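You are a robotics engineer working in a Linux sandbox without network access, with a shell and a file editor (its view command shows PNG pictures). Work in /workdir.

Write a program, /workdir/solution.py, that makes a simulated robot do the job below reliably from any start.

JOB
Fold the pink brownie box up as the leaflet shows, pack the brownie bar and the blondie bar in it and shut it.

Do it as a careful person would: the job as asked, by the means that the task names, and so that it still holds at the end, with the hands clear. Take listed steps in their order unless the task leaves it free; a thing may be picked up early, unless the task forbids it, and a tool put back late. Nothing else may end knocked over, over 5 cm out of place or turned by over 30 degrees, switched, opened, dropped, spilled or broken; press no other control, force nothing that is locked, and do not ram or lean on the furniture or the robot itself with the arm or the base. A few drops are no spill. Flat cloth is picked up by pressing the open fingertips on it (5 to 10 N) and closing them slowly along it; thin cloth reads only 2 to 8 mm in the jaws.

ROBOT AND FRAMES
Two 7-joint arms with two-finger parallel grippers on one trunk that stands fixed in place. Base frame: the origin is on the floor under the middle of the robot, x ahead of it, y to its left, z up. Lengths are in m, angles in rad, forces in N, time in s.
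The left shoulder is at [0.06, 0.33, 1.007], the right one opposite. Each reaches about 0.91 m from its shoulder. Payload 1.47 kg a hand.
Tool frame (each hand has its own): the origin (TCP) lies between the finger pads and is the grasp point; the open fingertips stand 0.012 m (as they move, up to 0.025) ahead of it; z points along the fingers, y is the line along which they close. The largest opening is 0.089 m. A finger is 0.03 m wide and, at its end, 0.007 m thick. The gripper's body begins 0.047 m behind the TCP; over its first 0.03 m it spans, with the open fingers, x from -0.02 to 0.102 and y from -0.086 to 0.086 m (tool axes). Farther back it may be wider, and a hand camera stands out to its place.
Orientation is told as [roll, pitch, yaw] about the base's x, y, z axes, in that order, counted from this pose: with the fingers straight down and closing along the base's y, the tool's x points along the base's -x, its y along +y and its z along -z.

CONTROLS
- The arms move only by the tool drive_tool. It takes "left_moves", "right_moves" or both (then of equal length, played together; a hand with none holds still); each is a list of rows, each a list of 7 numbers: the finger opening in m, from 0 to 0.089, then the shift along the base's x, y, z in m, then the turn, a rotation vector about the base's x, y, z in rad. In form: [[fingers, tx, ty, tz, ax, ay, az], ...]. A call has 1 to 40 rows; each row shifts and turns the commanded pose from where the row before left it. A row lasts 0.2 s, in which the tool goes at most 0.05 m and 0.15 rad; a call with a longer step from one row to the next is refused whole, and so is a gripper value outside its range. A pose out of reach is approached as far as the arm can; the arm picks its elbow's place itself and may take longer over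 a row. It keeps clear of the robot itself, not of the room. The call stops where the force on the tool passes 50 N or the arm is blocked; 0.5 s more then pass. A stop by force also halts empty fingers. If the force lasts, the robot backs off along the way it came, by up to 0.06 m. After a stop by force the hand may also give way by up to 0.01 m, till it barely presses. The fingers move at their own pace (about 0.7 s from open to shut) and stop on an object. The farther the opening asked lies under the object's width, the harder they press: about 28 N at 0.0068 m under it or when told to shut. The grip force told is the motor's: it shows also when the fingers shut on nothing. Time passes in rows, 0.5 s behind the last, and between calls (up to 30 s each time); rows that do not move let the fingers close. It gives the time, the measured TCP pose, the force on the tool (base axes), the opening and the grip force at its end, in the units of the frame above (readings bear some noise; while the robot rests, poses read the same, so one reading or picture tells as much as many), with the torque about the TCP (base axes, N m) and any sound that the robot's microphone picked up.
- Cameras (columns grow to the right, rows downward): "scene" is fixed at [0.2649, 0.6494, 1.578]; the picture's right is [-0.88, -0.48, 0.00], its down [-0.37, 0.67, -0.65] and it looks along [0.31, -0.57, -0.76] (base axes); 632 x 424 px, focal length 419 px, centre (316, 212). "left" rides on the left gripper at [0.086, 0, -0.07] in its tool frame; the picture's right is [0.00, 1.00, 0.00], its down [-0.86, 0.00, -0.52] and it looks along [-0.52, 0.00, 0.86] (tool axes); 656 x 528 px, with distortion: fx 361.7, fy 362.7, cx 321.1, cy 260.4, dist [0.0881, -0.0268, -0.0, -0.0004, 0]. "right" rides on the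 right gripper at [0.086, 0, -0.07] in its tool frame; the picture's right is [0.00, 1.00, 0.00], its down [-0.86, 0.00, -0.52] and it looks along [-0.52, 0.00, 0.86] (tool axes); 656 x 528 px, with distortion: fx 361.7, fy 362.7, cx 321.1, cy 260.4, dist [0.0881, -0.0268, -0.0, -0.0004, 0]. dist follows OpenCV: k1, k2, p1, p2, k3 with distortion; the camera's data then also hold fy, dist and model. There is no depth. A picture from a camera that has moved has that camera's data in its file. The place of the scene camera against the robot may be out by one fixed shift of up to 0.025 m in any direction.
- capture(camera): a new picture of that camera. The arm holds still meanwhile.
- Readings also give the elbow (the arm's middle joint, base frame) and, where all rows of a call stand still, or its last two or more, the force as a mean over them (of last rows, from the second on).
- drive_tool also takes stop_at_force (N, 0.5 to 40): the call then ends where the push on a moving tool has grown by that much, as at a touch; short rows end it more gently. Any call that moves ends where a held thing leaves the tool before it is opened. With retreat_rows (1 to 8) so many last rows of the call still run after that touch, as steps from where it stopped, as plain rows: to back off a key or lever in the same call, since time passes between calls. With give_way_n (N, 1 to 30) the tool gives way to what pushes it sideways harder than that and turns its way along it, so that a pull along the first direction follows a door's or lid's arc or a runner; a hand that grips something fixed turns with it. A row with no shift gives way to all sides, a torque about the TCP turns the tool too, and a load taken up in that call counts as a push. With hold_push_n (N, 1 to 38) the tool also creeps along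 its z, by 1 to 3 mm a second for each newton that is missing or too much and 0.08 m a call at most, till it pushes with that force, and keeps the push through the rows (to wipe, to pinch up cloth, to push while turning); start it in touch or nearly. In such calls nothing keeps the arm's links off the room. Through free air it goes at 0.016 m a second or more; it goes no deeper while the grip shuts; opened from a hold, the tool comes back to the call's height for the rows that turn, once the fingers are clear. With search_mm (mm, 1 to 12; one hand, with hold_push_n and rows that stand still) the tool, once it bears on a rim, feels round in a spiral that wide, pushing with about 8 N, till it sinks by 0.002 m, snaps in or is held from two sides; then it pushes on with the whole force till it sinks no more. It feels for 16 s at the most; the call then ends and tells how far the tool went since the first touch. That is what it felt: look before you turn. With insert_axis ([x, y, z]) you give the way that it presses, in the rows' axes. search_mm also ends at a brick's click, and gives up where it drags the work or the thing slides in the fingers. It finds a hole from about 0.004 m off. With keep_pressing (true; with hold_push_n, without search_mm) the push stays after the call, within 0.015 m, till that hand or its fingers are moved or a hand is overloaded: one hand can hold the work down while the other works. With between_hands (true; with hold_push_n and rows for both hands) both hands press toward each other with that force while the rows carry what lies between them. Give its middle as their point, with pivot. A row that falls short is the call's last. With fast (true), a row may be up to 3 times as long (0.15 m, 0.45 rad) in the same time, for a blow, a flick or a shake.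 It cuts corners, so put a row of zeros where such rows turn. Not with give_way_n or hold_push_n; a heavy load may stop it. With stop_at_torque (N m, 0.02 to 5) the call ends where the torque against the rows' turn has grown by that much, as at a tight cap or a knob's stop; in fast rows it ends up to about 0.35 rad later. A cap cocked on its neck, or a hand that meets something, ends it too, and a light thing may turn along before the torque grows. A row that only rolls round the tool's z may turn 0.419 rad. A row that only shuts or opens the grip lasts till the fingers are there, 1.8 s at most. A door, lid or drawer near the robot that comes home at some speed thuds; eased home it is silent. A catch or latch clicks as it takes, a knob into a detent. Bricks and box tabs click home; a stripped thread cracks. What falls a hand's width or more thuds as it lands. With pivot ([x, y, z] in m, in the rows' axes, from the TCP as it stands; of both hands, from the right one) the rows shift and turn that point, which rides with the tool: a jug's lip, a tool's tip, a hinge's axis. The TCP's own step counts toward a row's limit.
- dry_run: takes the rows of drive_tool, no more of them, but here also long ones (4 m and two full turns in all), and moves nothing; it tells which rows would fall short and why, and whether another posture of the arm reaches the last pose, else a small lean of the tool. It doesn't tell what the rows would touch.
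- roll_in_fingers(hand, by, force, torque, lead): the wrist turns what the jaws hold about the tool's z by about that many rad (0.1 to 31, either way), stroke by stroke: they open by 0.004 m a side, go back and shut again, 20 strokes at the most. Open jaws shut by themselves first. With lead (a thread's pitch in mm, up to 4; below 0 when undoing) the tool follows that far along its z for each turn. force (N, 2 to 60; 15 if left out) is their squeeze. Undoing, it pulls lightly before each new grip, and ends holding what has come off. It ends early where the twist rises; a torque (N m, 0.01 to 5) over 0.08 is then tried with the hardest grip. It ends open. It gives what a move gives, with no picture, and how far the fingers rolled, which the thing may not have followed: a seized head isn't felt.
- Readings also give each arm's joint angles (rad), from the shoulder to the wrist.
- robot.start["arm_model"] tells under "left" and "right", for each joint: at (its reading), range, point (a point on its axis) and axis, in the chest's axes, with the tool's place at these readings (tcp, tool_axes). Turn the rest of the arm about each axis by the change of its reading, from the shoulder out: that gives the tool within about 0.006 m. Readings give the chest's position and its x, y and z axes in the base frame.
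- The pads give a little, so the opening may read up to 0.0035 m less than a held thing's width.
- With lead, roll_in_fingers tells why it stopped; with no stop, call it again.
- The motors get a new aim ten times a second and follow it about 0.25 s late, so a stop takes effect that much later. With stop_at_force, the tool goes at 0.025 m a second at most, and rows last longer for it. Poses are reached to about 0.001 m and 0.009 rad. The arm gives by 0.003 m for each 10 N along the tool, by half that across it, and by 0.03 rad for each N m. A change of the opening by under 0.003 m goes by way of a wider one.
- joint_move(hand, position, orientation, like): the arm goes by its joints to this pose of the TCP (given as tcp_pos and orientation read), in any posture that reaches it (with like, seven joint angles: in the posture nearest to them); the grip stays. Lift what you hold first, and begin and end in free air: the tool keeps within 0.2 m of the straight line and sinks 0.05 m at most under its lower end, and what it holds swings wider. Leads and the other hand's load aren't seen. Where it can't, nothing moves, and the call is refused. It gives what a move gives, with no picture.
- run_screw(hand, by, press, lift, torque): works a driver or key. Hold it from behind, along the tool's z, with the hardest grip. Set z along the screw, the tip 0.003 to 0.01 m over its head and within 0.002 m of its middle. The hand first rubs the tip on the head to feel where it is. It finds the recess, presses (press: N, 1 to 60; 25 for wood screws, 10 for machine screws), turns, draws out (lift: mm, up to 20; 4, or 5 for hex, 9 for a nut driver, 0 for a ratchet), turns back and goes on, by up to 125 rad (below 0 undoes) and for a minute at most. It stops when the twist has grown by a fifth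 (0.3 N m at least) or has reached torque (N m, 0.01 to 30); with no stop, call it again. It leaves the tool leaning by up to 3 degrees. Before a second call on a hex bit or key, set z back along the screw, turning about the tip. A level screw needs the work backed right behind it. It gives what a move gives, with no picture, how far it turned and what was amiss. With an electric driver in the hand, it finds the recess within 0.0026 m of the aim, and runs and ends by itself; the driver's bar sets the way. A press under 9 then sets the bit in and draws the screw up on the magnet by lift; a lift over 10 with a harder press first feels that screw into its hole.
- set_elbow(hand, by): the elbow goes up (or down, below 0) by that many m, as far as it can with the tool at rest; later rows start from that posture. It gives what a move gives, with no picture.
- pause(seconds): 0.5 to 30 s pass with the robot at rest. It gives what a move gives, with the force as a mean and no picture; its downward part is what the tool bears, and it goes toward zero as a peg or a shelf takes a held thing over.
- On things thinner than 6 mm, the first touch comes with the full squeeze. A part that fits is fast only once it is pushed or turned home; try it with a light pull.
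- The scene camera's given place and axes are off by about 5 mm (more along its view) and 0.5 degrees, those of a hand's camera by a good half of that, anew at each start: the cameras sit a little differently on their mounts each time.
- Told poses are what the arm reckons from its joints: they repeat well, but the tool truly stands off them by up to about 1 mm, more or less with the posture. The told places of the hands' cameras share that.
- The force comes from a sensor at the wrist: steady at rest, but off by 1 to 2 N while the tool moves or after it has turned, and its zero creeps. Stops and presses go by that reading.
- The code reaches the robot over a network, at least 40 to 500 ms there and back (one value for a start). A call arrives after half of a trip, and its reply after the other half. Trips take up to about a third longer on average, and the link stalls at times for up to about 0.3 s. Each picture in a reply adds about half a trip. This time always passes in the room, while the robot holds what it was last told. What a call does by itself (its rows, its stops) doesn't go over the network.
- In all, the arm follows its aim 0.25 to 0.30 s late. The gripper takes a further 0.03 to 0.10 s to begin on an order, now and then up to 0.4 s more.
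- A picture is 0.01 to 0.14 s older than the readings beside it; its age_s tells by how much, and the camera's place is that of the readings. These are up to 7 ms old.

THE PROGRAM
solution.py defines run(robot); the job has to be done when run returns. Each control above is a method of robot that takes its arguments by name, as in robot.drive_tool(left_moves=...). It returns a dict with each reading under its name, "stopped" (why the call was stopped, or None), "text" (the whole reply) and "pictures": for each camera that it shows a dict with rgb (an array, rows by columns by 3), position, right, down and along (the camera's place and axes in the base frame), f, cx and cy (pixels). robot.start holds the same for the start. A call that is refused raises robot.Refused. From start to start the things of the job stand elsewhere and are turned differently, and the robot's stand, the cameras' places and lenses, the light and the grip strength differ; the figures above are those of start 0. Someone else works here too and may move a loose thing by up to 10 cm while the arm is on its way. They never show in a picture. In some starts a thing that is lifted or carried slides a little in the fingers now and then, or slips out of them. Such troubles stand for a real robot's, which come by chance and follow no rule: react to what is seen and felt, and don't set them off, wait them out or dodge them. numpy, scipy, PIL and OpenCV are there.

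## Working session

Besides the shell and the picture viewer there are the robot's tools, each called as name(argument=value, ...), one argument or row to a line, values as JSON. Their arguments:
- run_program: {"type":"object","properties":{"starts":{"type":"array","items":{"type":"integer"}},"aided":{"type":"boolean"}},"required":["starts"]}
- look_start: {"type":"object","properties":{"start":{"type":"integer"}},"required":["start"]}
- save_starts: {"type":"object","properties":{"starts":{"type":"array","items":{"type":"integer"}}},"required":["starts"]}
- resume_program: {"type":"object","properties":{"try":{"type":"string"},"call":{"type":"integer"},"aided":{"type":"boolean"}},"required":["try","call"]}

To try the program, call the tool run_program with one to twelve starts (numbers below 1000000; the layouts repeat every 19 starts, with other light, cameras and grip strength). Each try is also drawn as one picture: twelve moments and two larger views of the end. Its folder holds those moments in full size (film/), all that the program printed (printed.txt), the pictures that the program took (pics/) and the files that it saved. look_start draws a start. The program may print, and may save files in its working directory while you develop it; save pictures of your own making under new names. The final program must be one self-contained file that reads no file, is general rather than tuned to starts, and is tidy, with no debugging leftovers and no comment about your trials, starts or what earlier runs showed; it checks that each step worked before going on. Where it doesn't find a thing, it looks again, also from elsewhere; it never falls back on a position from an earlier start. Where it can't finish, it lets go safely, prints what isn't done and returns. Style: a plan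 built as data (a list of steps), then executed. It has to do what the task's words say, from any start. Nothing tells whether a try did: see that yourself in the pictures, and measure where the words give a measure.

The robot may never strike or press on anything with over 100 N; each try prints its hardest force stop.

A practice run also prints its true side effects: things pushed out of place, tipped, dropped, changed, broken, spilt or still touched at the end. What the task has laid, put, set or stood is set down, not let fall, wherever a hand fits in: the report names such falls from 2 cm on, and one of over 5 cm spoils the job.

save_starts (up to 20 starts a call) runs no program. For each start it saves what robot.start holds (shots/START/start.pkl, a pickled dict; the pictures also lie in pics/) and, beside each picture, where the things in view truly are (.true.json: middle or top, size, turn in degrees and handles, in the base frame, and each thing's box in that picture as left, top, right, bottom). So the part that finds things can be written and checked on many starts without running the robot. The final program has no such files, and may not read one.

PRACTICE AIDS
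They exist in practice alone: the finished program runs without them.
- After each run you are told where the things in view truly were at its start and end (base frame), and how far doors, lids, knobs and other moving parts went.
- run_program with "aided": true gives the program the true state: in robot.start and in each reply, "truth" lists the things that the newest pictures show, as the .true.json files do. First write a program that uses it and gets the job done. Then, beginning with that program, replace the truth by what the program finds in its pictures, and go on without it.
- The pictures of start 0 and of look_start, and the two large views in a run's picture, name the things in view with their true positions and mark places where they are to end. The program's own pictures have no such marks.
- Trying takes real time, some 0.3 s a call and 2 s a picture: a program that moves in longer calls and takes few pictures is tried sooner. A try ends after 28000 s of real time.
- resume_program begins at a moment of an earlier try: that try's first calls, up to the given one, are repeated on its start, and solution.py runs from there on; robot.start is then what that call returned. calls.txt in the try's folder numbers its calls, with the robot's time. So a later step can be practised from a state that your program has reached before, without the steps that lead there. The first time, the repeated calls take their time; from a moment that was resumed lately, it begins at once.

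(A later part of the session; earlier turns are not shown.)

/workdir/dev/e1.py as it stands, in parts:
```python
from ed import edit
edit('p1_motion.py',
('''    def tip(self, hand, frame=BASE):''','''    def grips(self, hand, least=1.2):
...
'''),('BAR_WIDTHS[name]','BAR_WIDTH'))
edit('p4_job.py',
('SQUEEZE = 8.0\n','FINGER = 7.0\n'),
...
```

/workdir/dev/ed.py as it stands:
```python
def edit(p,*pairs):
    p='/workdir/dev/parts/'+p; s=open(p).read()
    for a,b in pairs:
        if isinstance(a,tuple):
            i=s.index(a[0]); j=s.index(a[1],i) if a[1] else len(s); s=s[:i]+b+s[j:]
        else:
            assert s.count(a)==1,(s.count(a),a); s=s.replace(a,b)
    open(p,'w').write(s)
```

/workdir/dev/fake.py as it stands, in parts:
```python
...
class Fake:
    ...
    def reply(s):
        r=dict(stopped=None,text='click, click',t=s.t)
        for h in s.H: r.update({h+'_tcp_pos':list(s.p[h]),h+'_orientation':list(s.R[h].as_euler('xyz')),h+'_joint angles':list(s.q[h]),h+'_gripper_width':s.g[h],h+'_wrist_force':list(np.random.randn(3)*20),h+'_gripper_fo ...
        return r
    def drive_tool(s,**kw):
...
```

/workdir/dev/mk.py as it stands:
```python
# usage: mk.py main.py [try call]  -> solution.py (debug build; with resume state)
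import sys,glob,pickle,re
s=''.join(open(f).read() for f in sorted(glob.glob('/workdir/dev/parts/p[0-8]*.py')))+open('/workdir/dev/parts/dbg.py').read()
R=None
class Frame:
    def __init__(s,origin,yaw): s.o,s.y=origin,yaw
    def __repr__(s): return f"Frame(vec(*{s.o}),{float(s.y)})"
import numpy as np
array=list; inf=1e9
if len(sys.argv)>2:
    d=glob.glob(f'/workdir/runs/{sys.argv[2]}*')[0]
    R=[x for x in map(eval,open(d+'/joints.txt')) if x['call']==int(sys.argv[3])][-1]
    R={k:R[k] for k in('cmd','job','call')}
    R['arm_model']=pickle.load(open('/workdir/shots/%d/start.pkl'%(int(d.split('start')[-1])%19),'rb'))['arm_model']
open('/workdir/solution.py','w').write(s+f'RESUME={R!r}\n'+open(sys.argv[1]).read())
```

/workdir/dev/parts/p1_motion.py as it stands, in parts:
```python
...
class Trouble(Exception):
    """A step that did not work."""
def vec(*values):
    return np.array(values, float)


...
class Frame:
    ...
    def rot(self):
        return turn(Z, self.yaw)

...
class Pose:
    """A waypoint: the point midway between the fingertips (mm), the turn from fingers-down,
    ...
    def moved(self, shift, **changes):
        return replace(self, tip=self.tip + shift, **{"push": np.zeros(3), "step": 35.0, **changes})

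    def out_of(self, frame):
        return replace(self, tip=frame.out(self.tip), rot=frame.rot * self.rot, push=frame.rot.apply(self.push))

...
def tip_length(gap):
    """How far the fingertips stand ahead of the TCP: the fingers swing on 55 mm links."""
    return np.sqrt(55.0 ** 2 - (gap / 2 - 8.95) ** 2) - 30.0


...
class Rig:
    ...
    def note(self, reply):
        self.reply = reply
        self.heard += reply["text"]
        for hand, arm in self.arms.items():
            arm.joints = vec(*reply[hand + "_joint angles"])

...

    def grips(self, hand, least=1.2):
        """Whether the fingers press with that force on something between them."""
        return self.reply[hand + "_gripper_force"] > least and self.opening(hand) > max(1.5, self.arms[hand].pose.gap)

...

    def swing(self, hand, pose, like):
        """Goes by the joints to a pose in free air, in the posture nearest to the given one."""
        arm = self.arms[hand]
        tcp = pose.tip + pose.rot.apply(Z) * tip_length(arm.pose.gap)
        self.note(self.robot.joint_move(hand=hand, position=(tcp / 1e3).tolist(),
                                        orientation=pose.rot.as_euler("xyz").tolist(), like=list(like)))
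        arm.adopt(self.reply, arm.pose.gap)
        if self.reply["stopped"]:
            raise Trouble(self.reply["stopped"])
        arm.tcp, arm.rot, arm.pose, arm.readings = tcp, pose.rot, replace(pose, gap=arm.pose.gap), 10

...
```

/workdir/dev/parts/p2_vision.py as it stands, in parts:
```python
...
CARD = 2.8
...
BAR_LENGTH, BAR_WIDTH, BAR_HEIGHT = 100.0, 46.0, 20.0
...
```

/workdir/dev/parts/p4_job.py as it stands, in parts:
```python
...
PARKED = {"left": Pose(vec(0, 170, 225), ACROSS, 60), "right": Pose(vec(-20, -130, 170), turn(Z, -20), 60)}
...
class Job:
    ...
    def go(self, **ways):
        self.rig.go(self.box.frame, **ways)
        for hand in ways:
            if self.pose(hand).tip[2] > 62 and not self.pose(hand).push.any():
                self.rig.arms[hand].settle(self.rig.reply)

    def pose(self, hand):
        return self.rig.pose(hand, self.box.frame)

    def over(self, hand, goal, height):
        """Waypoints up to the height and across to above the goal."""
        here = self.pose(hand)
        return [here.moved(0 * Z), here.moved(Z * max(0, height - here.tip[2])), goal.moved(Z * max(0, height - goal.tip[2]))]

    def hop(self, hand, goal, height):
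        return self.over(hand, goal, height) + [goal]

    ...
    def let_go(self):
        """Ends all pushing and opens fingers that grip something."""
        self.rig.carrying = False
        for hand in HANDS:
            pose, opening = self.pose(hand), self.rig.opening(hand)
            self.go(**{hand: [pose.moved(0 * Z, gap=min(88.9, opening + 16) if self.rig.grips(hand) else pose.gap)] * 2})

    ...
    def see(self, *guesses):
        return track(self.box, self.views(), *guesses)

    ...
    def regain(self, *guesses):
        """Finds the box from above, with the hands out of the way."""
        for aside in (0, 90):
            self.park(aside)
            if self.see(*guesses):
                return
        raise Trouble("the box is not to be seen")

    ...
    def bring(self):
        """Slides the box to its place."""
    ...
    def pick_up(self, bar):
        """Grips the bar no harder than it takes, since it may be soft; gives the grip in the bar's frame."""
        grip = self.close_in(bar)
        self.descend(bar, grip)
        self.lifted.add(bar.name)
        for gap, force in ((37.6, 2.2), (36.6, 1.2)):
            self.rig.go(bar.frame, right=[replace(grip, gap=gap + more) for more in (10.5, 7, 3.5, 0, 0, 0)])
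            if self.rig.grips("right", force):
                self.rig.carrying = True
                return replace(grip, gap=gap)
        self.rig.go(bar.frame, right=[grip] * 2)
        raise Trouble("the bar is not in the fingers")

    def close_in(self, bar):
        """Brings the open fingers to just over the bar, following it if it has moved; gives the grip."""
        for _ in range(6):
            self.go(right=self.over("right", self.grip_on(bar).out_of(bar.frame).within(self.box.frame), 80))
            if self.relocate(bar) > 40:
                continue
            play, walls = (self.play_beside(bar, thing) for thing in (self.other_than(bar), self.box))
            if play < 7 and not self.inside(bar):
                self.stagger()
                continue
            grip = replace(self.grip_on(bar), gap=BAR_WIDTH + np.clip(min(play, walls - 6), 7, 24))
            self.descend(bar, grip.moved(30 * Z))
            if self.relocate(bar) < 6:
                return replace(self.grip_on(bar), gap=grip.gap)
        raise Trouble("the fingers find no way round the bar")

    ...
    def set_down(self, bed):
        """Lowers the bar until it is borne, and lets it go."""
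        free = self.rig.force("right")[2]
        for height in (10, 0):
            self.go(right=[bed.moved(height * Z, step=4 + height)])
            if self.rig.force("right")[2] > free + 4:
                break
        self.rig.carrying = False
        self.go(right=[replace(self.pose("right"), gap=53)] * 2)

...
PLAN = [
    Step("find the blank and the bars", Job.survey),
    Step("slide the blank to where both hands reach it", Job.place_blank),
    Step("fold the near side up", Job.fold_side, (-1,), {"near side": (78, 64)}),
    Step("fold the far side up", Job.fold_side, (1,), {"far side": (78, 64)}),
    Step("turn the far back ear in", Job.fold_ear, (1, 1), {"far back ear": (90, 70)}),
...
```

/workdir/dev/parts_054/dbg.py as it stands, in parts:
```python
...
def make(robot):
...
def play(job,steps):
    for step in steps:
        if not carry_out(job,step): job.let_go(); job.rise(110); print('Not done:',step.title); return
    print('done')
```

resume_program(
  try="054_start46",
  call=200,
)

```text
start 46: the program ran to its end; ended at 772 s after 213 calls; force stops 0; side effects: none; picture: runs/060_start46/film.png
truly, at the start (base frame, m): pink brownie box middle [0.483, 0.143, 0.785], turned 6.0 degrees; brownie bar middle [0.514, -0.141, 0.8], turned -82.0 degrees; pink brownie box inside top [0.483, 0.145, 0.787], turned 6.0 degrees; blondie bar middle [0.603, -0.129, 0.8], turned -82.0 degrees; pink brownie box left back ear middle [0.372, 0.237, 0.785], turned to 0.0 degrees (shut 90.0, open 0.0); pink brownie box back wall middle [0.471, 0.249, 0.785], turned to -0.0 degrees (shut 90.0, open 0.0); pink brownie box left side middle [0.383, 0.132, 0.785], turned to -0.0 degrees (shut 90.0, open 0.0); pink brownie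 box left lid wing middle [0.37, 0.341, 0.785], turned to 0.0 degrees (shut 90.0, open 0.0); pink brownie box lid middle [0.46, 0.348, 0.785], turned to 0.0 degrees (shut 90.0, open 0.0); pink brownie box right back ear middle [0.571, 0.259, 0.785], turned to 0.0 degrees (shut 90.0, open 0.0); pink brownie box right side middle [0.583, 0.155, 0.785], turned to -0.0 degrees (shut 90.0, open 0.0); pink brownie box left front ear middle [0.396, 0.025, 0.785], turned to -0.0 degrees (shut 90.0, open 0.0); pink brownie box front wall middle [0.495, 0.038, 0.785], turned to -0.0 degrees (shut 90.0, open 0.0); pink brownie box right lid wing middle [0.55, 0.362, 0.785], turned to 0.0 degrees (shut 90.0, open 0.0); pink brownie box wall top middle [0.498, 0.011, 0.785], turned to -0.0 degrees (shut 90.0, open 0.0); pink brownie box lid flap middle [0.449, 0.444, 0.785], turned to 0.0 degrees (shut 90.0, open 0.0)
truly, at the end (base frame, m): pink brownie box middle [0.492, 0.102, 0.785], turned -1.0 degrees; brownie bar middle [0.514, -0.138, 0.8], turned -82.0 degrees; pink brownie box inside top [0.492, 0.103, 0.787], turned -1.0 degrees; blondie bar middle [0.603, -0.129, 0.8], turned -82.0 degrees; serving slab middle [0.559, -0.135, 0.787], turned -82.0 degrees; pink brownie box lid flap middle [0.496, 0.309, 0.942], turned to 91.0 degrees (shut 90.0, open 0.0); pink brownie box front wall middle [0.491, 0.02, 0.809], turned to 89.4 degrees (shut 90.0, open 0.0); pink brownie box right front ear middle [0.539, 0.022, 0.809], turned to 89.6 degrees (shut 90.0, open 0.0); pink brownie box wall top middle [0.491, 0.023, 0.833], turned to 88.9 degrees (shut 90.0, open 0.0); pink brownie box inner wall middle [0.491, 0.027, 0.809], turned to 90.2 degrees (shut 90.0, open 0.0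); pink brownie box lid middle [0.495, 0.271, 0.873], turned to 6.0 degrees (shut 90.0, open 0.0); pink brownie box left front ear middle [0.443, 0.024, 0.81], turned to 89.6 degrees (shut 90.0, open 0.0); pink brownie box left lid wing middle [0.411, 0.264, 0.885], turned to 50.7 degrees (shut 90.0, open 0.0); pink brownie box right lid wing middle [0.58, 0.262, 0.884], turned to 45.3 degrees (shut 90.0, open 0.0); pink brownie box right side middle [0.569, 0.1, 0.809], turned to 89.2 degrees (shut 90.0, open 0.0); pink brownie box left side middle [0.415, 0.103, 0.809], turned to 89.1 degrees (shut 90.0, open 0.0)
truly, parts that move: pink brownie box left back ear turns from 90 (shut) to 0 (open) degrees: 0 at the start, 0 to 92.1 on the way, 92.1 at the end; pink brownie box back wall turns from 90 (shut) to 0 (open) degrees: -0 at the start, -0 to 41.3 on the way, 41.2 at the end; pink brownie box left side turns from 90 (shut) to 0 (open) degrees: -0 at the start, -0 to 89.2 on the way, 89.1 at the end; pink brownie box left lid wing turns from 90 (shut) to 0 (open) degrees: 0 at the start, 0 to 50.7 on the way, 50.7 at the end; pink brownie box lid turns from 90 (shut) to 0 (open) degrees: 0 at the start, 0 to 6.1 on the way, 6 at the end; pink brownie box right back ear turns from 90 (shut) to 0 (open) degrees: 0 at the start, 0 to 91.9 on the way, 91.9 at the end; pink brownie box right side turns from 90 (shut) to 0 (open) degrees: -0 at the start, -0 to 89.2 on the way, 89.2 at the end; pink brownie box left front ear turns from 90 (shut) to 0 (open) degrees: -0 at the start, -0 to 89.6 on the way, 89.6 at the end
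air 10 -0.3/0 -0.3/0 -0.3/0 -0.3/0 -0.3/0
air 20 -0.3/0 -0.3/0 -0.3/0 -0.3/0 -0.3/0
air 28 -0.3/0 -0.3/0 -0.3/0 -0.3/0 -0.3/0
air 34 -0.3/0 -0.3/0 -0.3/0 -0.3/0 -0.3/0
air 40 -0.3/0 -0.3/0 -0.3/0 -0.3/0 -0.3/0
air 46 0.4/0 -0.1/0 -0.1/0 0.4/0 0.4/0
air 52 -0.1/0 -0.3/0 -0.1/0 0.4/0 -0.1/0
air 58 -0.1/0 0.4/0 -0.3/0 0.4/0 -0.3/0
air 64 -0.1/0 -0.3/0 -0.1/0 -0.3/0 -0.1/0
50 38 1.6/4 1.1/5 1.6/4 1.1/4 1.6/4 1.1/4 1.6/4 1.1/4 1.6/5 1.1/4 1.6/4 1.6/4 1.6/3 1.1/4 1.6/4 1.1/4 1.6/4 1.1/4 1.6/4 1.1/4 1.6/4 1.6/4 1.6/4 1.1/5 1.6/4 0.9/5 1.1/4 1.6/4 1.1/3 1.6/4
50 35 2.2/7 2.2/7 2.2/7 2.2/7 2.2/8 2.2/7 2.7/7 2.2/7 2.2/7 2.2/7 2.2/7 2.2/8 2.2/7 2.2/7 2.2/7 2.2/7 2.2/7 2.2/8 2.2/7 2.2/8 2.2/7 2.2/7 2.2/8 2.2/7 2.2/8
```

```bash
cd /workdir/dev && python3 - <<'E'
from ed import edit
edit('p4_job.py',(('        for gap, force in ((37.6','    def close_in'),'''        self.rig.go(bar.frame, right=[replace(grip, gap=BAR_WIDTH + 3.5)] * 3)
        self.rig.set_gap("right", BAR_WIDTH - 8.5)
        self.rig.carrying = self.rig.grips("right")
        if not self.rig.carrying:
            self.rig.set_gap("right", grip.gap)
            raise Trouble("the bar is not in the fingers")
        return self.rig.pose("right", bar.frame)

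'''),('''        self.go(right=[replace(self.pose("right"), gap=53)] * 2)''','''        self.rig.set_gap("right", BAR_WIDTH + 7)'''))
edit('p1_motion.py',('''    def grips(self, hand, least=1.2):
        """Whether the fingers press with that force on something between them."""
        return self.reply[hand + "_gripper_force"] > least and''','''    def grips(self, hand):
        """Whether the fingers press on something between them."""
        return self.reply[hand + "_gripper_force"] > 1.2 and'''),
('''    def swing(self''','''    def set_gap(self, hand, gap):
        """Moves the fingers alone and by a single order, which is gentlest on a soft thing."""
        arm = self.arms[hand]
        self.note(self.robot.drive_tool(**{hand + "_moves": [[float(gap) / 1e3, 0, 0, 0, 0, 0, 0]] * 4}))
        arm.pose = Pose(arm.tcp - arm.rot.apply(Z) * tip_length(gap), arm.rot, gap)

    def swing(self'''))
E
grep -n "def pick_up" -A18 parts/p4_job.py
cat fake.py | head -60; cat all.sh
```

```text
422:    def pick_up(self, bar):
423-        """Grips the bar no harder than it takes, since it may be soft; gives the grip in the bar's frame."""
424-        grip = self.close_in(bar)
425-        self.descend(bar, grip)
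426-        self.lifted.add(bar.name)
427-        self.rig.go(bar.frame, right=[replace(grip, gap=BAR_WIDTH + 3.5)] * 3)
428-        self.rig.set_gap("right", BAR_WIDTH - 8.5)
429-        self.rig.carrying = self.rig.grips("right")
430-        if not self.rig.carrying:
431-            self.rig.set_gap("right", grip.gap)
432-            raise Trouble("the bar is not in the fingers")
433-        return self.rig.pose("right", bar.frame)
434-
435-    def close_in(self, bar):
436-        """Brings the open fingers to just over the bar, following it if it has moved; gives the grip."""
437-        for _ in range(6):
438-            self.go(right=self.over("right", self.grip_on(bar).out_of(bar.frame).within(self.box.frame), 80))
439-            if self.relocate(bar) > 40:
440-                continue
# kinematic stand-in for the robot: min-norm IK, no contacts
import pickle,sys,numpy as np
from scipy.spatial.transform import Rotation as Rot
from kin import Kin
DOWN=np.diag([-1.,1,-1])
class Fake:
    class Refused(Exception): pass
    def __init__(s,n=7):
        s.start=pickle.load(open(f'/workdir/shots/{n}/start.pkl','rb')); s.H=('left','right'); s.t=0
        s.K={h:Kin(s.start,h) for h in s.H}; s.q={h:s.K[h].q0.copy() for h in s.H}
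        s.p={h:np.array(s.start[h+'_tcp_pos']) for h in s.H}; s.R={h:Rot.from_euler('xyz',s.start[h+'_orientation']) for h in s.H}; s.g={h:.0889 for h in s.H}
        s.rec=[]; s.tag=''; s.last={}
    def ik(s,h,n=4):
        k=s.K[h]; q=s.q[h]; G=s.R[h].as_matrix()@DOWN
        for i in range(n):
            t,R,P,A=k.fk(q); e=np.r_[s.p[h]-t,Rot.from_matrix(G@R.T).as_rotvec()]
            if np.abs(e).max()<4e-4: break
            J=np.r_[np.cross(A,t-P).T,A.T]; d=J.T@np.linalg.solve(J@J.T+1e-5*np.eye(6),e); d*=min(1,.3/np.abs(d).max())
            q=np.clip(q+d,*k.lim.T); q[3]=max(q[3],.42)
        s.q[h]=q; s.last[h]=dict(q=q,P=P*1e3,t=t*1e3,R=R,g=s.g[h]*1e3,err=np.linalg.norm(e[:3])*1e3)
    def reply(s):
        r=dict(stopped=None,text='click, click',t=s.t)
        for h in s.H: r.update({h+'_tcp_pos':list(s.p[h]),h+'_orientation':list(s.R[h].as_euler('xyz')),h+'_joint angles':list(s.q[h]),h+'_gripper_width':s.g[h],h+'_wrist_force':list(np.random.randn(3)*20),h+'_gripper_force':20})
        return r
    def drive_tool(s,**kw):
        n=len(kw.get('left_moves') or kw['right_moves']); assert n<=40
        for i in range(n):
            for h in s.H:
                if h+'_moves' in kw:
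                    r=kw[h+'_moves'][i]
                    if np.linalg.norm(r[1:4])>.05 or np.linalg.norm(r[4:])>.15 or not 0<=r[0]<=.089: raise s.Refused(f'{s.tag} {h} row {i} {r}')
                    s.g[h]=r[0]; s.p[h]=s.p[h]+r[1:4]; s.R[h]=Rot.from_rotvec(r[4:])*s.R[h]
                    if np.abs(r[1:]).max()>1e-5 or h not in s.last: s.ik(h,6)
                    else: s.last[h]=dict(s.last[h],g=r[0]*1e3)
            s.rec.append((s.tag,dict(s.last)))
        s.t+=n*.2+.7; return s.reply()
    def joint_move(s,hand,position,orientation,like):
        s.q[hand]=np.array(like,float); s.p[hand]=np.array(position); s.R[hand]=Rot.from_euler('xyz',orientation); s.ik(hand,40); s.t+=4; return s.reply()
    def set_elbow(s,hand,by):
        k=s.K[hand]
        for i in range(150):
            q=s.q[hand]; t,R,P,A=k.fk(q); n=np.linalg.svd(np.r_[np.cross(A,t-P).T,A.T])[2][-1]*.02
            d=k.fk(q+n)[2][3,2]-k.fk(q-n)[2][3,2]; q2=q+n*np.sign(d)
            if k.fk(q2)[2][3,2]<=P[3,2] or np.any(q2<k.lim[:,0]+.1) or np.any(q2>k.lim[:,1]-.1): break
            s.q[hand]=q2; s.ik(hand)
        s.t+=1.5; return s.reply()
export OMP_NUM_THREADS=1 OPENBLAS_NUM_THREADS=1; cd /workdir/dev; (python3 reach.py 'range(0,10)' $1 > /tmp/a.txt 2>&1 &  python3 reach.py 'range(10,19)' $1 >/tmp/b.txt 2>&1; wait; cat /tmp/a.txt /tmp/b.txt) | sed 's/\[\[.*\]\]//' | awk 'NF>2'
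```

```bash
cd /workdir/dev && sh all.sh x; cat > m3.py <<'E'
def run(robot):
    job=make(robot); job.see({"back wall":41,"lid":6})
    job.go(left=job.over("left", PARKED["left"].moved(80 * Y), 225))
    a,b=job.bars.values(); grip=job.pick_up(a)
    turned = np.degrees(grip.rot.as_euler("zyx")[0])
    bed = grip.out_of(Frame(vec(8, -10, CARD + BAR_HEIGHT / 2), -105 + 180 * round(turned / 180)))
    job.go(right=job.hop('right',bed.moved(15*Z),72)); job.rig.carrying=False; job.rig.set_gap('right',55)
    job.let_go(); job.regain(); job.bring()
    play(job,PLAN[15:])
E
python3 mk.py m3.py 054_start46 200
```

```text
6 391  8front:rj7=13
7 394  17t_lid:rj7=14
11 391  0urvey:lj7=7
12 393  8front:rj7=15
```

resume_program(
  try="054_start46",
  call=200,
  aided=true,
)

```text
start 46: the program ran to its end; ended at 564 s after 95 calls; force stops 0; side effects: none; picture: runs/061_start46/film.png
truly, at the start (base frame, m): pink brownie box middle [0.483, 0.143, 0.785], turned 6.0 degrees; brownie bar middle [0.514, -0.141, 0.8], turned -82.0 degrees; pink brownie box inside top [0.483, 0.145, 0.787], turned 6.0 degrees; blondie bar middle [0.603, -0.129, 0.8], turned -82.0 degrees; pink brownie box left back ear middle [0.372, 0.237, 0.785], turned to 0.0 degrees (shut 90.0, open 0.0); pink brownie box back wall middle [0.471, 0.249, 0.785], turned to -0.0 degrees (shut 90.0, open 0.0); pink brownie box left side middle [0.383, 0.132, 0.785], turned to -0.0 degrees (shut 90.0, open 0.0); pink brownie box left lid wing middle [0.37, 0.341, 0.785], turned to 0.0 degrees (shut 90.0, open 0.0); pink brownie box lid middle [0.46, 0.348, 0.785], turned to 0.0 degrees (shut 90.0, open 0.0); pink brownie box right back ear middle [0.571, 0.259, 0.785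], turned to 0.0 degrees (shut 90.0, open 0.0); pink brownie box right side middle [0.583, 0.155, 0.785], turned to -0.0 degrees (shut 90.0, open 0.0); pink brownie box left front ear middle [0.396, 0.025, 0.785], turned to -0.0 degrees (shut 90.0, open 0.0); pink brownie box front wall middle [0.495, 0.038, 0.785], turned to -0.0 degrees (shut 90.0, open 0.0); pink brownie box right lid wing middle [0.55, 0.362, 0.785], turned to 0.0 degrees (shut 90.0, open 0.0); pink brownie box wall top middle [0.498, 0.011, 0.785], turned to -0.0 degrees (shut 90.0, open 0.0); pink brownie box lid flap middle [0.449, 0.444, 0.785], turned to 0.0 degrees (shut 90.0, open 0.0)
truly, at the end (base frame, m): pink brownie box middle [0.499, 0.092, 0.785], turned 0.0 degrees; pink brownie box inside top [0.499, 0.093, 0.787], turned 0.0 degrees; pink brownie box wall top middle [0.499, 0.013, 0.833], turned to 88.9 degrees (shut 90.0, open 0.0); pink brownie box front wall middle [0.499, 0.01, 0.809], turned to 89.4 degrees (shut 90.0, open 0.0); pink brownie box left front ear middle [0.451, 0.013, 0.809], turned to 89.6 degrees (shut 90.0, open 0.0); pink brownie box inner wall middle [0.499, 0.017, 0.809], turned to 90.2 degrees (shut 90.0, open 0.0); pink brownie box lid flap middle [0.499, 0.021, 0.811], turned to 91.0 degrees (shut 90.0, open 0.0); pink brownie box lid middle [0.499, 0.096, 0.832], turned to 90.5 degrees (shut 90.0, open 0.0); pink brownie box left lid wing middle [0.426, 0.093, 0.813], turned to 87.7 degrees (shut 90.0, open 0.0); pink brownie box left side middle [0.422, 0.092, 0.809], turned to 89.3 degrees (shut 90.0, open 0.0); serving slab middle [0.559, -0.135, 0.787], turned -82.0 degrees; pink brownie box right lid wing middle [0.572, 0.093, 0.813], turned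 to 87.7 degrees (shut 90.0, open 0.0); pink brownie box right side middle [0.576, 0.092, 0.809], turned to 89.3 degrees (shut 90.0, open 0.0); pink brownie box back wall middle [0.499, 0.173, 0.809], turned to 90.6 degrees (shut 90.0, open 0.0); leaflet middle [0.845, 0.156, 0.916], turned -79.0 degrees
truly, parts that move: pink brownie box left back ear turns from 90 (shut) to 0 (open) degrees: 0 at the start, 0 to 92.1 on the way, 92 at the end; pink brownie box back wall turns from 90 (shut) to 0 (open) degrees: -0 at the start, -0 to 90.6 on the way, 90.6 at the end; pink brownie box left side turns from 90 (shut) to 0 (open) degrees: -0 at the start, -0 to 89.3 on the way, 89.3 at the end; pink brownie box left lid wing turns from 90 (shut) to 0 (open) degrees: 0 at the start, 0 to 105.9 on the way, 87.7 at the end; pink brownie box lid turns from 90 (shut) to 0 (open) degrees: 0 at the start, 0 to 90.5 on the way, 90.5 at the end; pink brownie box right back ear turns from 90 (shut) to 0 (open) degrees: 0 at the start, 0 to 91.9 on the way, 91.8 at the end; pink brownie box right side turns from 90 (shut) to 0 (open) degrees: -0 at the start, -0 to 89.3 on the way, 89.3 at the end; pink brownie box left front ear turns from 90 (shut) to 0 (open) degrees: -0 at the start, -0 to 90.6 on the way, 89.6 at the end
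done
```

```bash
cd /workdir/runs/061_start46 && cut -c1-130 log.txt | grep -v "SEE" | sed -n '4,62p'
```

```text
436 #207 descend r[29.4 -242.9 41.2]g70 F[0 -2 -1] LFE=90 RFE=90 FL=91
  BAR brownie True [ 513.5 -141.9  799.9] -83 ERR[-0.5 -0.9 -0.1]-1 tilt0
439 #210 descend r[29.6 -243.3 10.9]g70 F[0 -2 -1]
440 #211 pick_up r[29.8 -243.2 11.3]g50 F[0 -2 -2]
445 #213 run r[7.8 -10.2 21.7]g39 F[0 -3 -2]
448 #215 let_go l[-0.1 250.2 224.5]g60 F[-2 -4 1]
449 #216 let_go r[7.7 -10.3 24]g55 F[0 -3 -1]
451 #217 rise l[-0.2 250.2 224.6]g60 F[-2 -4 1] r[7.5 -10.5 109.6]g55 F[-0 -3 -1]
455 #218 park r[-20.6 -129.7 169.1]g60 F[-0 -1 -0]
456 #219 park l[0.3 169.9 225.7]g60 F[-2 -4 1]
STEP 15 pack the brownie bar
460 #223 pack l[0.1 250 225.1]g60 F[-2 -4 1]
463 #224 packed r[0.7 -40.2 130.2]g88 F[-0 -1 0]
  BAR brownie True [498.   90.9 796.7] -110 ERR[-1.  -1.1 -0.3]-3 tilt0
468 #226 close_in r[6.7 -9.3 79.9]g70 F[0 -3 -1]
  BAR brownie True [496.4  87.9 796.7] -107 ERR[-2.6 -4.1 -0.3]-0 tilt0
470 #229 descend r[6 -12.8 37.5]g70 F[0 -3 -1]
  BAR brownie True [498.   93.  796.7] -107 ERR[-1.   1.  -0.3]0 tilt0
473 #232 descend r[7.4 -7.8 8.5]g70 F[0 -3 -1]
474 #233 pick_up r[7.6 -8.1 8.2]g49 F[-0 -3 -1]
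477 #235 put_in r[7.3 -7.2 35.4]g39 F[0 -3 -2]
480 #238 put_in r[30.3 0.5 37.4]g39 F[0 -2 -2]
482 #241 set_down r[30.4 -0.2 17]g39 F[-0 -2 -2]
484 #242 set_down r[30.6 0 7.5]g39 F[-0 -2 -1]
489 #244 packed r[-0.2 -39.5 128.9]g88 F[-1 -1 0]
  BAR brownie True [521.3  99.6 796.7] -93 ERR[ 0.3 -0.4 -0.3]-2 tilt0
STEP 16 pack the blondie bar
491 #246 pack l[-0.3 250 225]g60 F[-3 -4 1]
494 #247 close_in r[115.2 -228.3 79.7]g70 F[-0 -2 -1]
  BAR blondie True [ 602.  -129.5  799.9] -82 ERR[-1.  -0.5 -0.1]-0 tilt0
497 #250 descend r[115.1 -228.3 41.2]g70 F[-0 -2 -1]
  BAR blondie True [ 602.2 -129.7  799.9] -82 ERR[-0.8 -0.7 -0.1]-0 tilt0
499 #253 descend r[115.1 -228.7 11.3]g70 F[-0 -2 -1]
501 #254 pick_up r[115.1 -229 11.7]g50 F[0 -2 -1]
504 #256 put_in r[61.5 -144.6 39.3]g43 F[0 -2 -2]
508 #259 put_in r[-30 -0.2 37.6]g43 F[1 -2 -2]
511 #262 set_down r[-30.2 0.5 17.9]g43 F[0 -2 -2]
512 #263 set_down r[-30 0.2 8.1]g43 F[0 -2 -1]
517 #265 packed r[-0.4 -40.5 129.5]g88 F[-0 -1 0]
  BAR blondie True [462.5 102.5 796.7] -90 ERR[ 1.5 -0.5 -0.3]1 tilt0
STEP 17 shut the lid
521 #267 get_behind l[64.5 298.2 14.7]g76 F[-3 -4 1]
523 #268 hold r[-1.1 -73.3 79.7]g0 F[-0 -0 1]
526 #271 hold r[-0.5 -73.1 51.3]g0 F[-1 -0 19]
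530 #272 stroke l[64.3 97 163.2]g76 F[-2 -4 1] r[-0.5 -73.6 51.3]g0 F[-0 -0 18] BW=82 LID=11
532 #273 stroke l[63.7 32.7 144.8]g76 F[-3 -4 1] r[-0.4 -73.8 51.3]g0 F[-0 -0 18] BW=91 LID=32
536 #274 shut_lid l[65.9 23.5 139.1]g76 F[-3 -4 0] r[-114.3 2.5 130.2]g0 F[-1 0 1]
539 #277 shut_lid l[33.6 23.9 140.1]g78 F[8 -4 0] r[-81.1 2.1 130.1]g0 F[-12 -1 1] LID=29 LW=106 RW=106
542 #278 shut_lid l[32.4 -18 89]g78 F[8 -4 1] r[-81.4 -30.6 67.2]g0 F[-11 -0 1] LID=66
544 #280 shut_lid l[55.1 -18.1 87.9]g76 F[-2 -5 1] r[-104.2 -29.5 68.6]g0 F[-0 -0 1] LW=87 RW=87
548 #283 shut_lid l[54.3 -21.5 73.3]g76 F[-2 -5 1] r[0.1 -106 56.7]g0 F[-0 -0 1] LID=72
550 #284 shut_lid r[-0.1 -76.5 55.6]g0 F[-1 -1 1] FL=107
551 #285 shut_lid l[54.2 -23 60.7]g76 F[-1 -4 3] r[-0.8 -79.4 55.9]g0 F[-1 -2 0] LID=79
553 #286 shut_lid r[-0.5 -130.6 80.3]g0 F[-0 0 1] FL=97
554 #287 shut_lid l[54.1 -23.7 51.9]g76 F[-2 -3 2] LID=84 FL=95
555 #288 shut_lid l[53.9 -23.5 41.8]g76 F[-2 -5 2] LID=89 FL=91
556 #289 shut_lid l[54.4 -23.5 39]g76 F[-2 -4 3]
557 #290 rise l[53.8 -23 109.7]g76 F[-2 -4 0] r[-0.5 -130.3 109.9]g0 F[-0 -0 1]
559 #291 park r[-19.8 -130.3 169.8]g60 F[-0 -1 0]
```

```bash
cd /workdir/dev && cat parts/p3_fold.py; cat > final.sh <<'E'
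cd /workdir/dev; cat parts/p[0-8]*.py | grep -v 'misses.debug' > ../solution.py; python3 -c "import ast;ast.parse(open('/workdir/solution.py').read())"; wc -l ../solution.py
E
```

```text
# ---------------------------------------------------------------- folding

ACROSS = turn(Z, 270)
ALONG = turn(Z, 180)
UPRIGHT = Rotation.identity()
OTHER = {"left": "right", "right": "left"}


@dataclass
class Panel:
    hinge: np.ndarray
    inward: np.ndarray
    length: float
    wrist: Rotation
    gap: float = 30.0
    lead: float = 15.0

    def radial(self, angle):
        return -self.inward * cos(angle) + Z * sin(angle)

    def tangent(self, angle):
        return self.inward * sin(angle) + Z * cos(angle)

    def pad(self, angle, beyond, drop, tilt, squeeze, lift):
        """The pose with the outer pad against the free edge, its tip dropped below that edge."""
        tilted = lean(-self.inward, tilt)
        edge = self.hinge + HALF * Z + (self.length + beyond) * self.radial(angle) - HALF * self.tangent(angle)
        corner = edge - drop * self.radial(max(angle, 90 - tilt))
        return Pose(corner + tilted.apply(self.inward) * self.lead, tilted * self.wrist, self.gap,
                    lift * self.tangent(angle) - squeeze * self.radial(angle))

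    def stroke(self, stations):
        """One pose per row through the stations, each given as the arguments of pad."""
        stations, poses = np.array(stations, float), [self.pad(*stations[0])]
        for last, goal in zip(stations, stations[1:]):
            count = max(1, int(np.ceil(np.max(np.abs(goal - last) / vec(6, 5, 5, 6, 7, 7)))))
            poses += [self.pad(*station) for station in np.linspace(last, goal, count + 1)[1:]]
        return poses


def touch_edge(squeeze):
    return [(0, 9, -6, 8, 0, 0), (0, 9, -1, 8, 0, 0), (0, 5, 0, 8, 0, -3), (0, 0, 0, 8, 2, -3),
            (0, -2, 0, 8, squeeze, -3), (0, -2, 0, 8, squeeze, -3), (0, -2, 0, 8, squeeze, 0)]


def rolling_pose(wall, bend, beyond=0.0):
    """The inner fingertip on the inner wall, for a front wall at this angle with this bend over its top."""
    def along(angle):
        return vec(0, -cos(angle), sin(angle))
    tilt, radius = np.interp(bend, (90, 160), (20, 0)), np.interp(bend, (0, 70, 180), (34, 41, 39)) + beyond
    tilted, outward = lean(-Y, tilt), along(wall + bend - 90)
    stand_off = HALF - np.min(tilted.apply([[0, 0, 0], [0, 4, 0], [0, 7, 1.5]]) @ outward)
    corner = (vec(0, -81.5, HALF) + 48 * along(wall) + 7 * along(wall + np.interp(bend, (0, 88, 110, 135), (0, 70, 70, 105)))
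              + radius * along(wall + bend) + stand_off * outward)
    gap = 56.0 if bend < 95 else (corner[1] + 83.5) / cos(tilt)
    return Pose(corner - tilted.apply(Y) * gap / 2, tilted, gap)


def pinching_pose(y, z, tilt, told=None, press=0.0):
    """The inner fingertip at this place by the inner wall's foot, the outer finger behind the front wall."""
    tilted, gap = lean(Y, tilt), (y + 83 + 38 * sin(tilt)) / cos(tilt)
    return Pose(vec(0, y, z) - tilted.apply(Y) * gap / 2, tilted, gap if told is None else told, -press * Z)


def on_lid(angle, pose):
    """Carries a pose, given from the shut lid's hinge, along with the lid; it is shut at 180 degrees."""
    swing = turn(X, angle - 180)
    return replace(pose, tip=vec(0, 81.5, HALF + 48) + swing.apply(pose.tip), rot=swing * pose.rot)


def cupping_pose(angle, x, force=0, pitch=30):
    """The open left hand with one fingertip on the lid's outside and the other against the far wing."""
    rot = turn(Y, 16) * turn(X, pitch)
    return on_lid(angle, Pose(vec(x, -120, -19.5) + rot.apply([-38, 15, 0]), rot * ACROSS, 76, -force * X, 20))


def poking_pose(angle, x, force=0):
    """The shut right hand against the near wing."""
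    rot = turn(Y, -16) * turn(X, 45)
    return on_lid(angle, Pose(vec(-x, -110, -19.5) - rot.apply(15 * X), rot, 0, force * X, 20))


def resting_pose(x, y, rot):
    """The shut fingertips on card that lies flat."""
    return Pose(vec(x, y, CARD - 0.5 + np.abs(rot.inv().apply(Z)) @ vec(15, 4, 0)), rot, 0.0)


def pressing(spot, force):
    return [spot.moved(8 * Z), spot.moved(Z, step=4), replace(spot, push=-force * Z)]


def apart(first, second):
    """How far the box's rim travels between two of its frames (mm)."""
    return np.linalg.norm(first.origin - second.origin) + 3 * abs(first.yaw - second.yaw)


def carried(pose, start, goal, share=1.0):
    """The way of a pose that is fixed to the box while the box slides from one frame to the other."""
    return [pose.out_of(Frame(start.origin + part * (goal.origin - start.origin), start.yaw + part * (goal.yaw - start.yaw)))
            for part in np.linspace(0, share, int(apart(start, goal) / 9) + 2)[1:]]
```

```bash
cd /workdir/dev && python3 - <<'E'
from ed import edit
edit('p3_fold.py',('''class Panel:
''','''class Panel:
    """A panel to be raised by its free edge: a point on its hinge, the level direction in which it folds, its length,
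    the hand's turn and opening, and how far the touching side of the finger lies from the hand's middle."""
'''))
E
cp -r parts parts_062; sh final.sh; grep -n "truth\|debug\|open(" ../solution.py
```

```text
1349 ../solution.py
```

run_program(
  starts=[57,58,59,60,61,62,63,64,65,66],
)

```text
start 57: the program ran to its end; ended at 466 s after 266 calls; force stops 0; side effects: none; picture: runs/062_start57/film.png
truly, at the start (base frame, m): pink brownie box middle [0.536, 0.169, 0.785], turned -7.0 degrees; brownie bar middle [0.742, -0.132, 0.8], turned 88.0 degrees; pink brownie box inside top [0.537, 0.171, 0.787], turned -7.0 degrees; blondie bar middle [0.652, -0.13, 0.8], turned 88.0 degrees; pink brownie box left side middle [0.437, 0.182, 0.785], turned to -0.0 degrees (shut 90.0, open 0.0); pink brownie box left front ear middle [0.423, 0.075, 0.785], turned to -0.0 degrees (shut 90.0, open 0.0); pink brownie box left back ear middle [0.45, 0.286, 0.785], turned to 0.0 degrees (shut 90.0, open 0.0); pink brownie box front wall middle [0.523, 0.064, 0.785], turned to -0.0 degrees (shut 90.0, open 0.0); pink brownie box wall top middle [0.52, 0.037, 0.785], turned to -0.0 degrees (shut 90.0, open 0.0); pink brownie box inner wall middle [0.516, 0.01, 0.785], turned to 0.0 degrees (shut 90.0, open 0.0); pink brownie box back wall middle [0.55, 0.274, 0.785], turned to -0.0 degrees (shut 90.0, open 0.0); pink brownie box left lid wing middle [0.473, 0.388, 0.785], turned to 0.0 degrees (shut 90.0, open 0.0); pink brownie box right side middle [0.636, 0.157, 0.785], turned to -0.0 degrees (shut 90.0, open 0.0); pink brownie box right front ear middle [0.623, 0.05, 0.785], turned to -0.0 degrees (shut 90.0, open 0.0); pink brownie box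 lid middle [0.562, 0.374, 0.785], turned to 0.0 degrees (shut 90.0, open 0.0); pink brownie box right back ear middle [0.649, 0.261, 0.785], turned to 0.0 degrees (shut 90.0, open 0.0)
truly, at the end (base frame, m): pink brownie box middle [0.495, 0.09, 0.785], turned -3.0 degrees; pink brownie box inside top [0.495, 0.092, 0.787], turned -3.0 degrees; pink brownie box wall top middle [0.491, 0.011, 0.833], turned to 92.2 degrees (shut 90.0, open 0.0); pink brownie box front wall middle [0.491, 0.008, 0.809], turned to 89.4 degrees (shut 90.0, open 0.0); pink brownie box lid flap middle [0.491, 0.018, 0.811], turned to 90.1 degrees (shut 90.0, open 0.0); pink brownie box left front ear middle [0.443, 0.014, 0.809], turned to 89.6 degrees (shut 90.0, open 0.0); pink brownie box inner wall middle [0.491, 0.015, 0.809], turned to 87.0 degrees (shut 90.0, open 0.0); pink brownie box lid middle [0.495, 0.094, 0.832], turned to 90.2 degrees (shut 90.0, open 0.0); pink brownie box left lid wing middle [0.422, 0.095, 0.814], turned to 87.7 degrees (shut 90.0, open 0.0); pink brownie box left side middle [0.418, 0.094, 0.809], turned to 89.6 degrees (shut 90.0, open 0.0); pink brownie box right lid wing middle [0.568, 0.088, 0.814], turned to 87.7 degrees (shut 90.0, open 0.0); pink brownie box right side middle [0.571, 0.086, 0.809], turned to 89.4 degrees (shut 90.0, open 0.0); pink brownie box back wall middle [0.499, 0.171, 0.809], turned to 90.5 degrees (shut 90.0, open 0.0); serving slab middle [0.697, -0.131, 0.787], turned 88.0 degrees
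truly, parts that move: pink brownie box left side turns from 90 (shut) to 0 (open) degrees: -0 at the start, -0 to 134 on the way, 89.6 at the end; pink brownie box left front ear turns from 90 (shut) to 0 (open) degrees: -0 at the start, -0.2 to 161.4 on the way, 89.6 at the end; pink brownie box left back ear turns from 90 (shut) to 0 (open) degrees: 0 at the start, -0.1 to 159.7 on the way, 90.6 at the end; pink brownie box front wall turns from 90 (shut) to 0 (open) degrees: -0 at the start, -0.1 to 90.6 on the way, 89.4 at the end; pink brownie box wall top turns from 90 (shut) to 0 (open) degrees: -0 at the start, -0 to 98.3 on the way, 92.2 at the end; pink brownie box inner wall turns from 90 (shut) to 0 (open) degrees: 0 at the start, 0 to 110.1 on the way, 87 at the end; pink brownie box back wall turns from 90 (shut) to 0 (open) degrees: -0 at the start, -0.1 to 90.6 on the way, 90.5 at the end; pink brownie box left lid wing turns from 90 (shut) to 0 (open) degrees: 0 at the start, 0 to 106.2 on the way, 87.7 at the end
The box is folded, packed and shut.

start 58: the program ran to its end; ended at 483 s after 276 calls; force stops 0; side effects: none; picture: runs/062_start58/film.png
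truly, at the start (base frame, m): pink brownie box middle [0.504, 0.201, 0.785], turned -23.0 degrees; brownie bar middle [0.59, -0.158, 0.8], turned 91.0 degrees; pink brownie box inside top [0.504, 0.203, 0.787], turned -23.0 degrees; blondie bar middle [0.5, -0.159, 0.8], turned 91.0 degrees; pink brownie box left side middle [0.411, 0.24, 0.785], turned to -0.0 degrees (shut 90.0, open 0.0); pink brownie box left front ear middle [0.369, 0.141, 0.785], turned to -0.0 degrees (shut 90.0, open 0.0); pink brownie box front wall middle [0.463, 0.104, 0.785], turned to -0.0 degrees (shut 90.0, open 0.0); pink brownie box wall top middle [0.452, 0.078, 0.785], turned to -0.0 degrees (shut 90.0, open 0.0); pink brownie box left back ear middle [0.452, 0.337, 0.785], turned to 0.0 degrees (shut 90.0, open 0.0); pink brownie box inner wall middle [0.442, 0.053, 0.785], turned to 0.0 degrees (shut 90.0, open 0.0); pink brownie box back wall middle [0.544, 0.299, 0.785], turned to -0.0 degrees (shut 90.0, open 0.0); pink brownie box right side middle [0.596, 0.162, 0.785], turned to -0.0 degrees (shut 90.0, open 0.0); pink brownie box right front ear middle [0.555, 0.063, 0.785], turned to -0.0 degrees (shut 90.0, open 0.0); pink brownie box right back ear middle [0.637, 0.259, 0.785], turned to 0.0 degrees (shut 90.0, open 0.0); pink brownie box left lid wing middle [0.501, 0.429, 0.785], turned to 0.0 degrees (shut 90.0, open 0.0); pink brownie box lid middle [0.583, 0.391, 0.785], turned to 0.0 degrees (shut 90.0, open 0.0)
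truly, at the end (base frame, m): pink brownie box middle [0.501, 0.094, 0.785], turned -2.0 degrees; pink brownie box inside top [0.501, 0.096, 0.787], turned -2.0 degrees; pink brownie box wall top middle [0.499, 0.016, 0.833], turned to 88.6 degrees (shut 90.0, open 0.0); pink brownie box front wall middle [0.499, 0.012, 0.809], turned to 89.4 degrees (shut 90.0, open 0.0); pink brownie box left front ear middle [0.451, 0.017, 0.809], turned to 89.6 degrees (shut 90.0, open 0.0); pink brownie box inner wall middle [0.499, 0.019, 0.81], turned to 90.5 degrees (shut 90.0, open 0.0); pink brownie box lid flap middle [0.499, 0.023, 0.81], turned to 89.9 degrees (shut 90.0, open 0.0); pink brownie box lid middle [0.501, 0.099, 0.831], turned to 91.0 degrees (shut 90.0, open 0.0); pink brownie box left lid wing middle [0.428, 0.098, 0.813], turned to 87.7 degrees (shut 90.0, open 0.0); pink brownie box left side middle [0.424, 0.096, 0.809], turned to 89.3 degrees (shut 90.0, open 0.0); pink brownie box right lid wing middle [0.573, 0.094, 0.813], turned to 87.7 degrees (shut 90.0, open 0.0); pink brownie box right side middle [0.577, 0.092, 0.809], turned to 89.3 degrees (shut 90.0, open 0.0); serving slab middle [0.545, -0.159, 0.787], turned 91.0 degrees; pink brownie box back wall middle [0.503, 0.175, 0.809], turned to 90.5 degrees (shut 90.0, open 0.0); leaflet middle [0.841, 0.051, 0.916], turned -105.0 degrees
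truly, parts that move: pink brownie box left side turns from 90 (shut) to 0 (open) degrees: -0 at the start, -0 to 132.7 on the way, 89.3 at the end; pink brownie box left front ear turns from 90 (shut) to 0 (open) degrees: -0 at the start, -0.1 to 158.3 on the way, 89.6 at the end; pink brownie box front wall turns from 90 (shut) to 0 (open) degrees: -0 at the start, -0.1 to 90.6 on the way, 89.4 at the end; pink brownie box wall top turns from 90 (shut) to 0 (open) degrees: -0 at the start, -0 to 97.3 on the way, 88.6 at the end; pink brownie box left back ear turns from 90 (shut) to 0 (open) degrees: 0 at the start, 0 to 159.5 on the way, 90.7 at the end; pink brownie box inner wall turns from 90 (shut) to 0 (open) degrees: 0 at the start, 0 to 110.2 on the way, 90.5 at the end; pink brownie box back wall turns from 90 (shut) to 0 (open) degrees: -0 at the start, -0.1 to 90.5 on the way, 90.5 at the end; pink brownie box right side turns from 90 (shut) to 0 (open) degrees: -0 at the start, -0 to 134.3 on the way, 89.3 at the end
The box is folded, packed and shut.

start 59: the program ran to its end; ended at 514 s after 275 calls; force stops 0; side effects: bake brownie broken; picture: runs/062_start59/film.png
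truly, at the start (base frame, m): pink brownie box middle [0.529, 0.132, 0.785], turned -9.0 degrees; brownie bar middle [0.595, -0.222, 0.8], turned -74.0 degrees; pink brownie box inside top [0.529, 0.134, 0.787], turned -9.0 degrees; blondie bar middle [0.681, -0.198, 0.8], turned -74.0 degrees; pink brownie box left front ear middle [0.414, 0.041, 0.785], turned to -0.0 degrees (shut 90.0, open 0.0); pink brownie box left side middle [0.429, 0.147, 0.785], turned to -0.0 degrees (shut 90.0, open 0.0); pink brownie box front wall middle [0.513, 0.028, 0.785], turned to -0.0 degrees (shut 90.0, open 0.0); pink brownie box wall top middle [0.509, 0.001, 0.785], turned to -0.0 degrees (shut 90.0, open 0.0); pink brownie box left back ear middle [0.445, 0.251, 0.785], turned to 0.0 degrees (shut 90.0, open 0.0); pink brownie box inner wall middle [0.505, -0.026, 0.785], turned to 0.0 degrees (shut 90.0, open 0.0); pink brownie box back wall middle [0.545, 0.237, 0.785], turned to -0.0 degrees (shut 90.0, open 0.0); pink brownie box right front ear middle [0.612, 0.011, 0.785], turned to -0.0 degrees (shut 90.0, open 0.0); pink brownie box right side middle [0.629, 0.117, 0.785], turned to -0.0 degrees (shut 90.0, open 0.0); pink brownie box left lid wing middle [0.471, 0.353, 0.785], turned to 0.0 degrees (shut 90.0, open 0.0); pink brownie box right back ear middle [0.644, 0.221, 0.785], turned to 0.0 degrees (shut 90.0, open 0.0)
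truly, at the end (base frame, m): pink brownie box middle [0.496, 0.098, 0.785], turned -2.0 degrees; pink brownie box inside top [0.496, 0.1, 0.787], turned -2.0 degrees; pink brownie box wall top middle [0.494, 0.02, 0.833], turned to 88.2 degrees (shut 90.0, open 0.0); pink brownie box front wall middle [0.494, 0.017, 0.809], turned to 89.4 degrees (shut 90.0, open 0.0); pink brownie box lid flap middle [0.494, 0.027, 0.812], turned to 90.6 degrees (shut 90.0, open 0.0); pink brownie box inner wall middle [0.494, 0.024, 0.81], turned to 90.9 degrees (shut 90.0, open 0.0); pink brownie box left front ear middle [0.446, 0.021, 0.809], turned to 89.6 degrees (shut 90.0, open 0.0); pink brownie box lid middle [0.496, 0.103, 0.832], turned to 90.2 degrees (shut 90.0, open 0.0); pink brownie box left lid wing middle [0.423, 0.102, 0.814], turned to 87.7 degrees (shut 90.0, open 0.0); pink brownie box left side middle [0.419, 0.101, 0.809], turned to 89.2 degrees (shut 90.0, open 0.0); pink brownie box right lid wing middle [0.569, 0.098, 0.814], turned to 87.7 degrees (shut 90.0, open 0.0); pink brownie box right side middle [0.573, 0.096, 0.809], turned to 89.2 degrees (shut 90.0, open 0.0); pink brownie box back wall middle [0.499, 0.18, 0.809], turned to 90.5 degrees (shut 90.0, open 0.0); serving slab middle [0.638, -0.21, 0.787], turned -74.0 degrees; leaflet middle [0.895, 0.02, 0.916], turned -82.0 degrees
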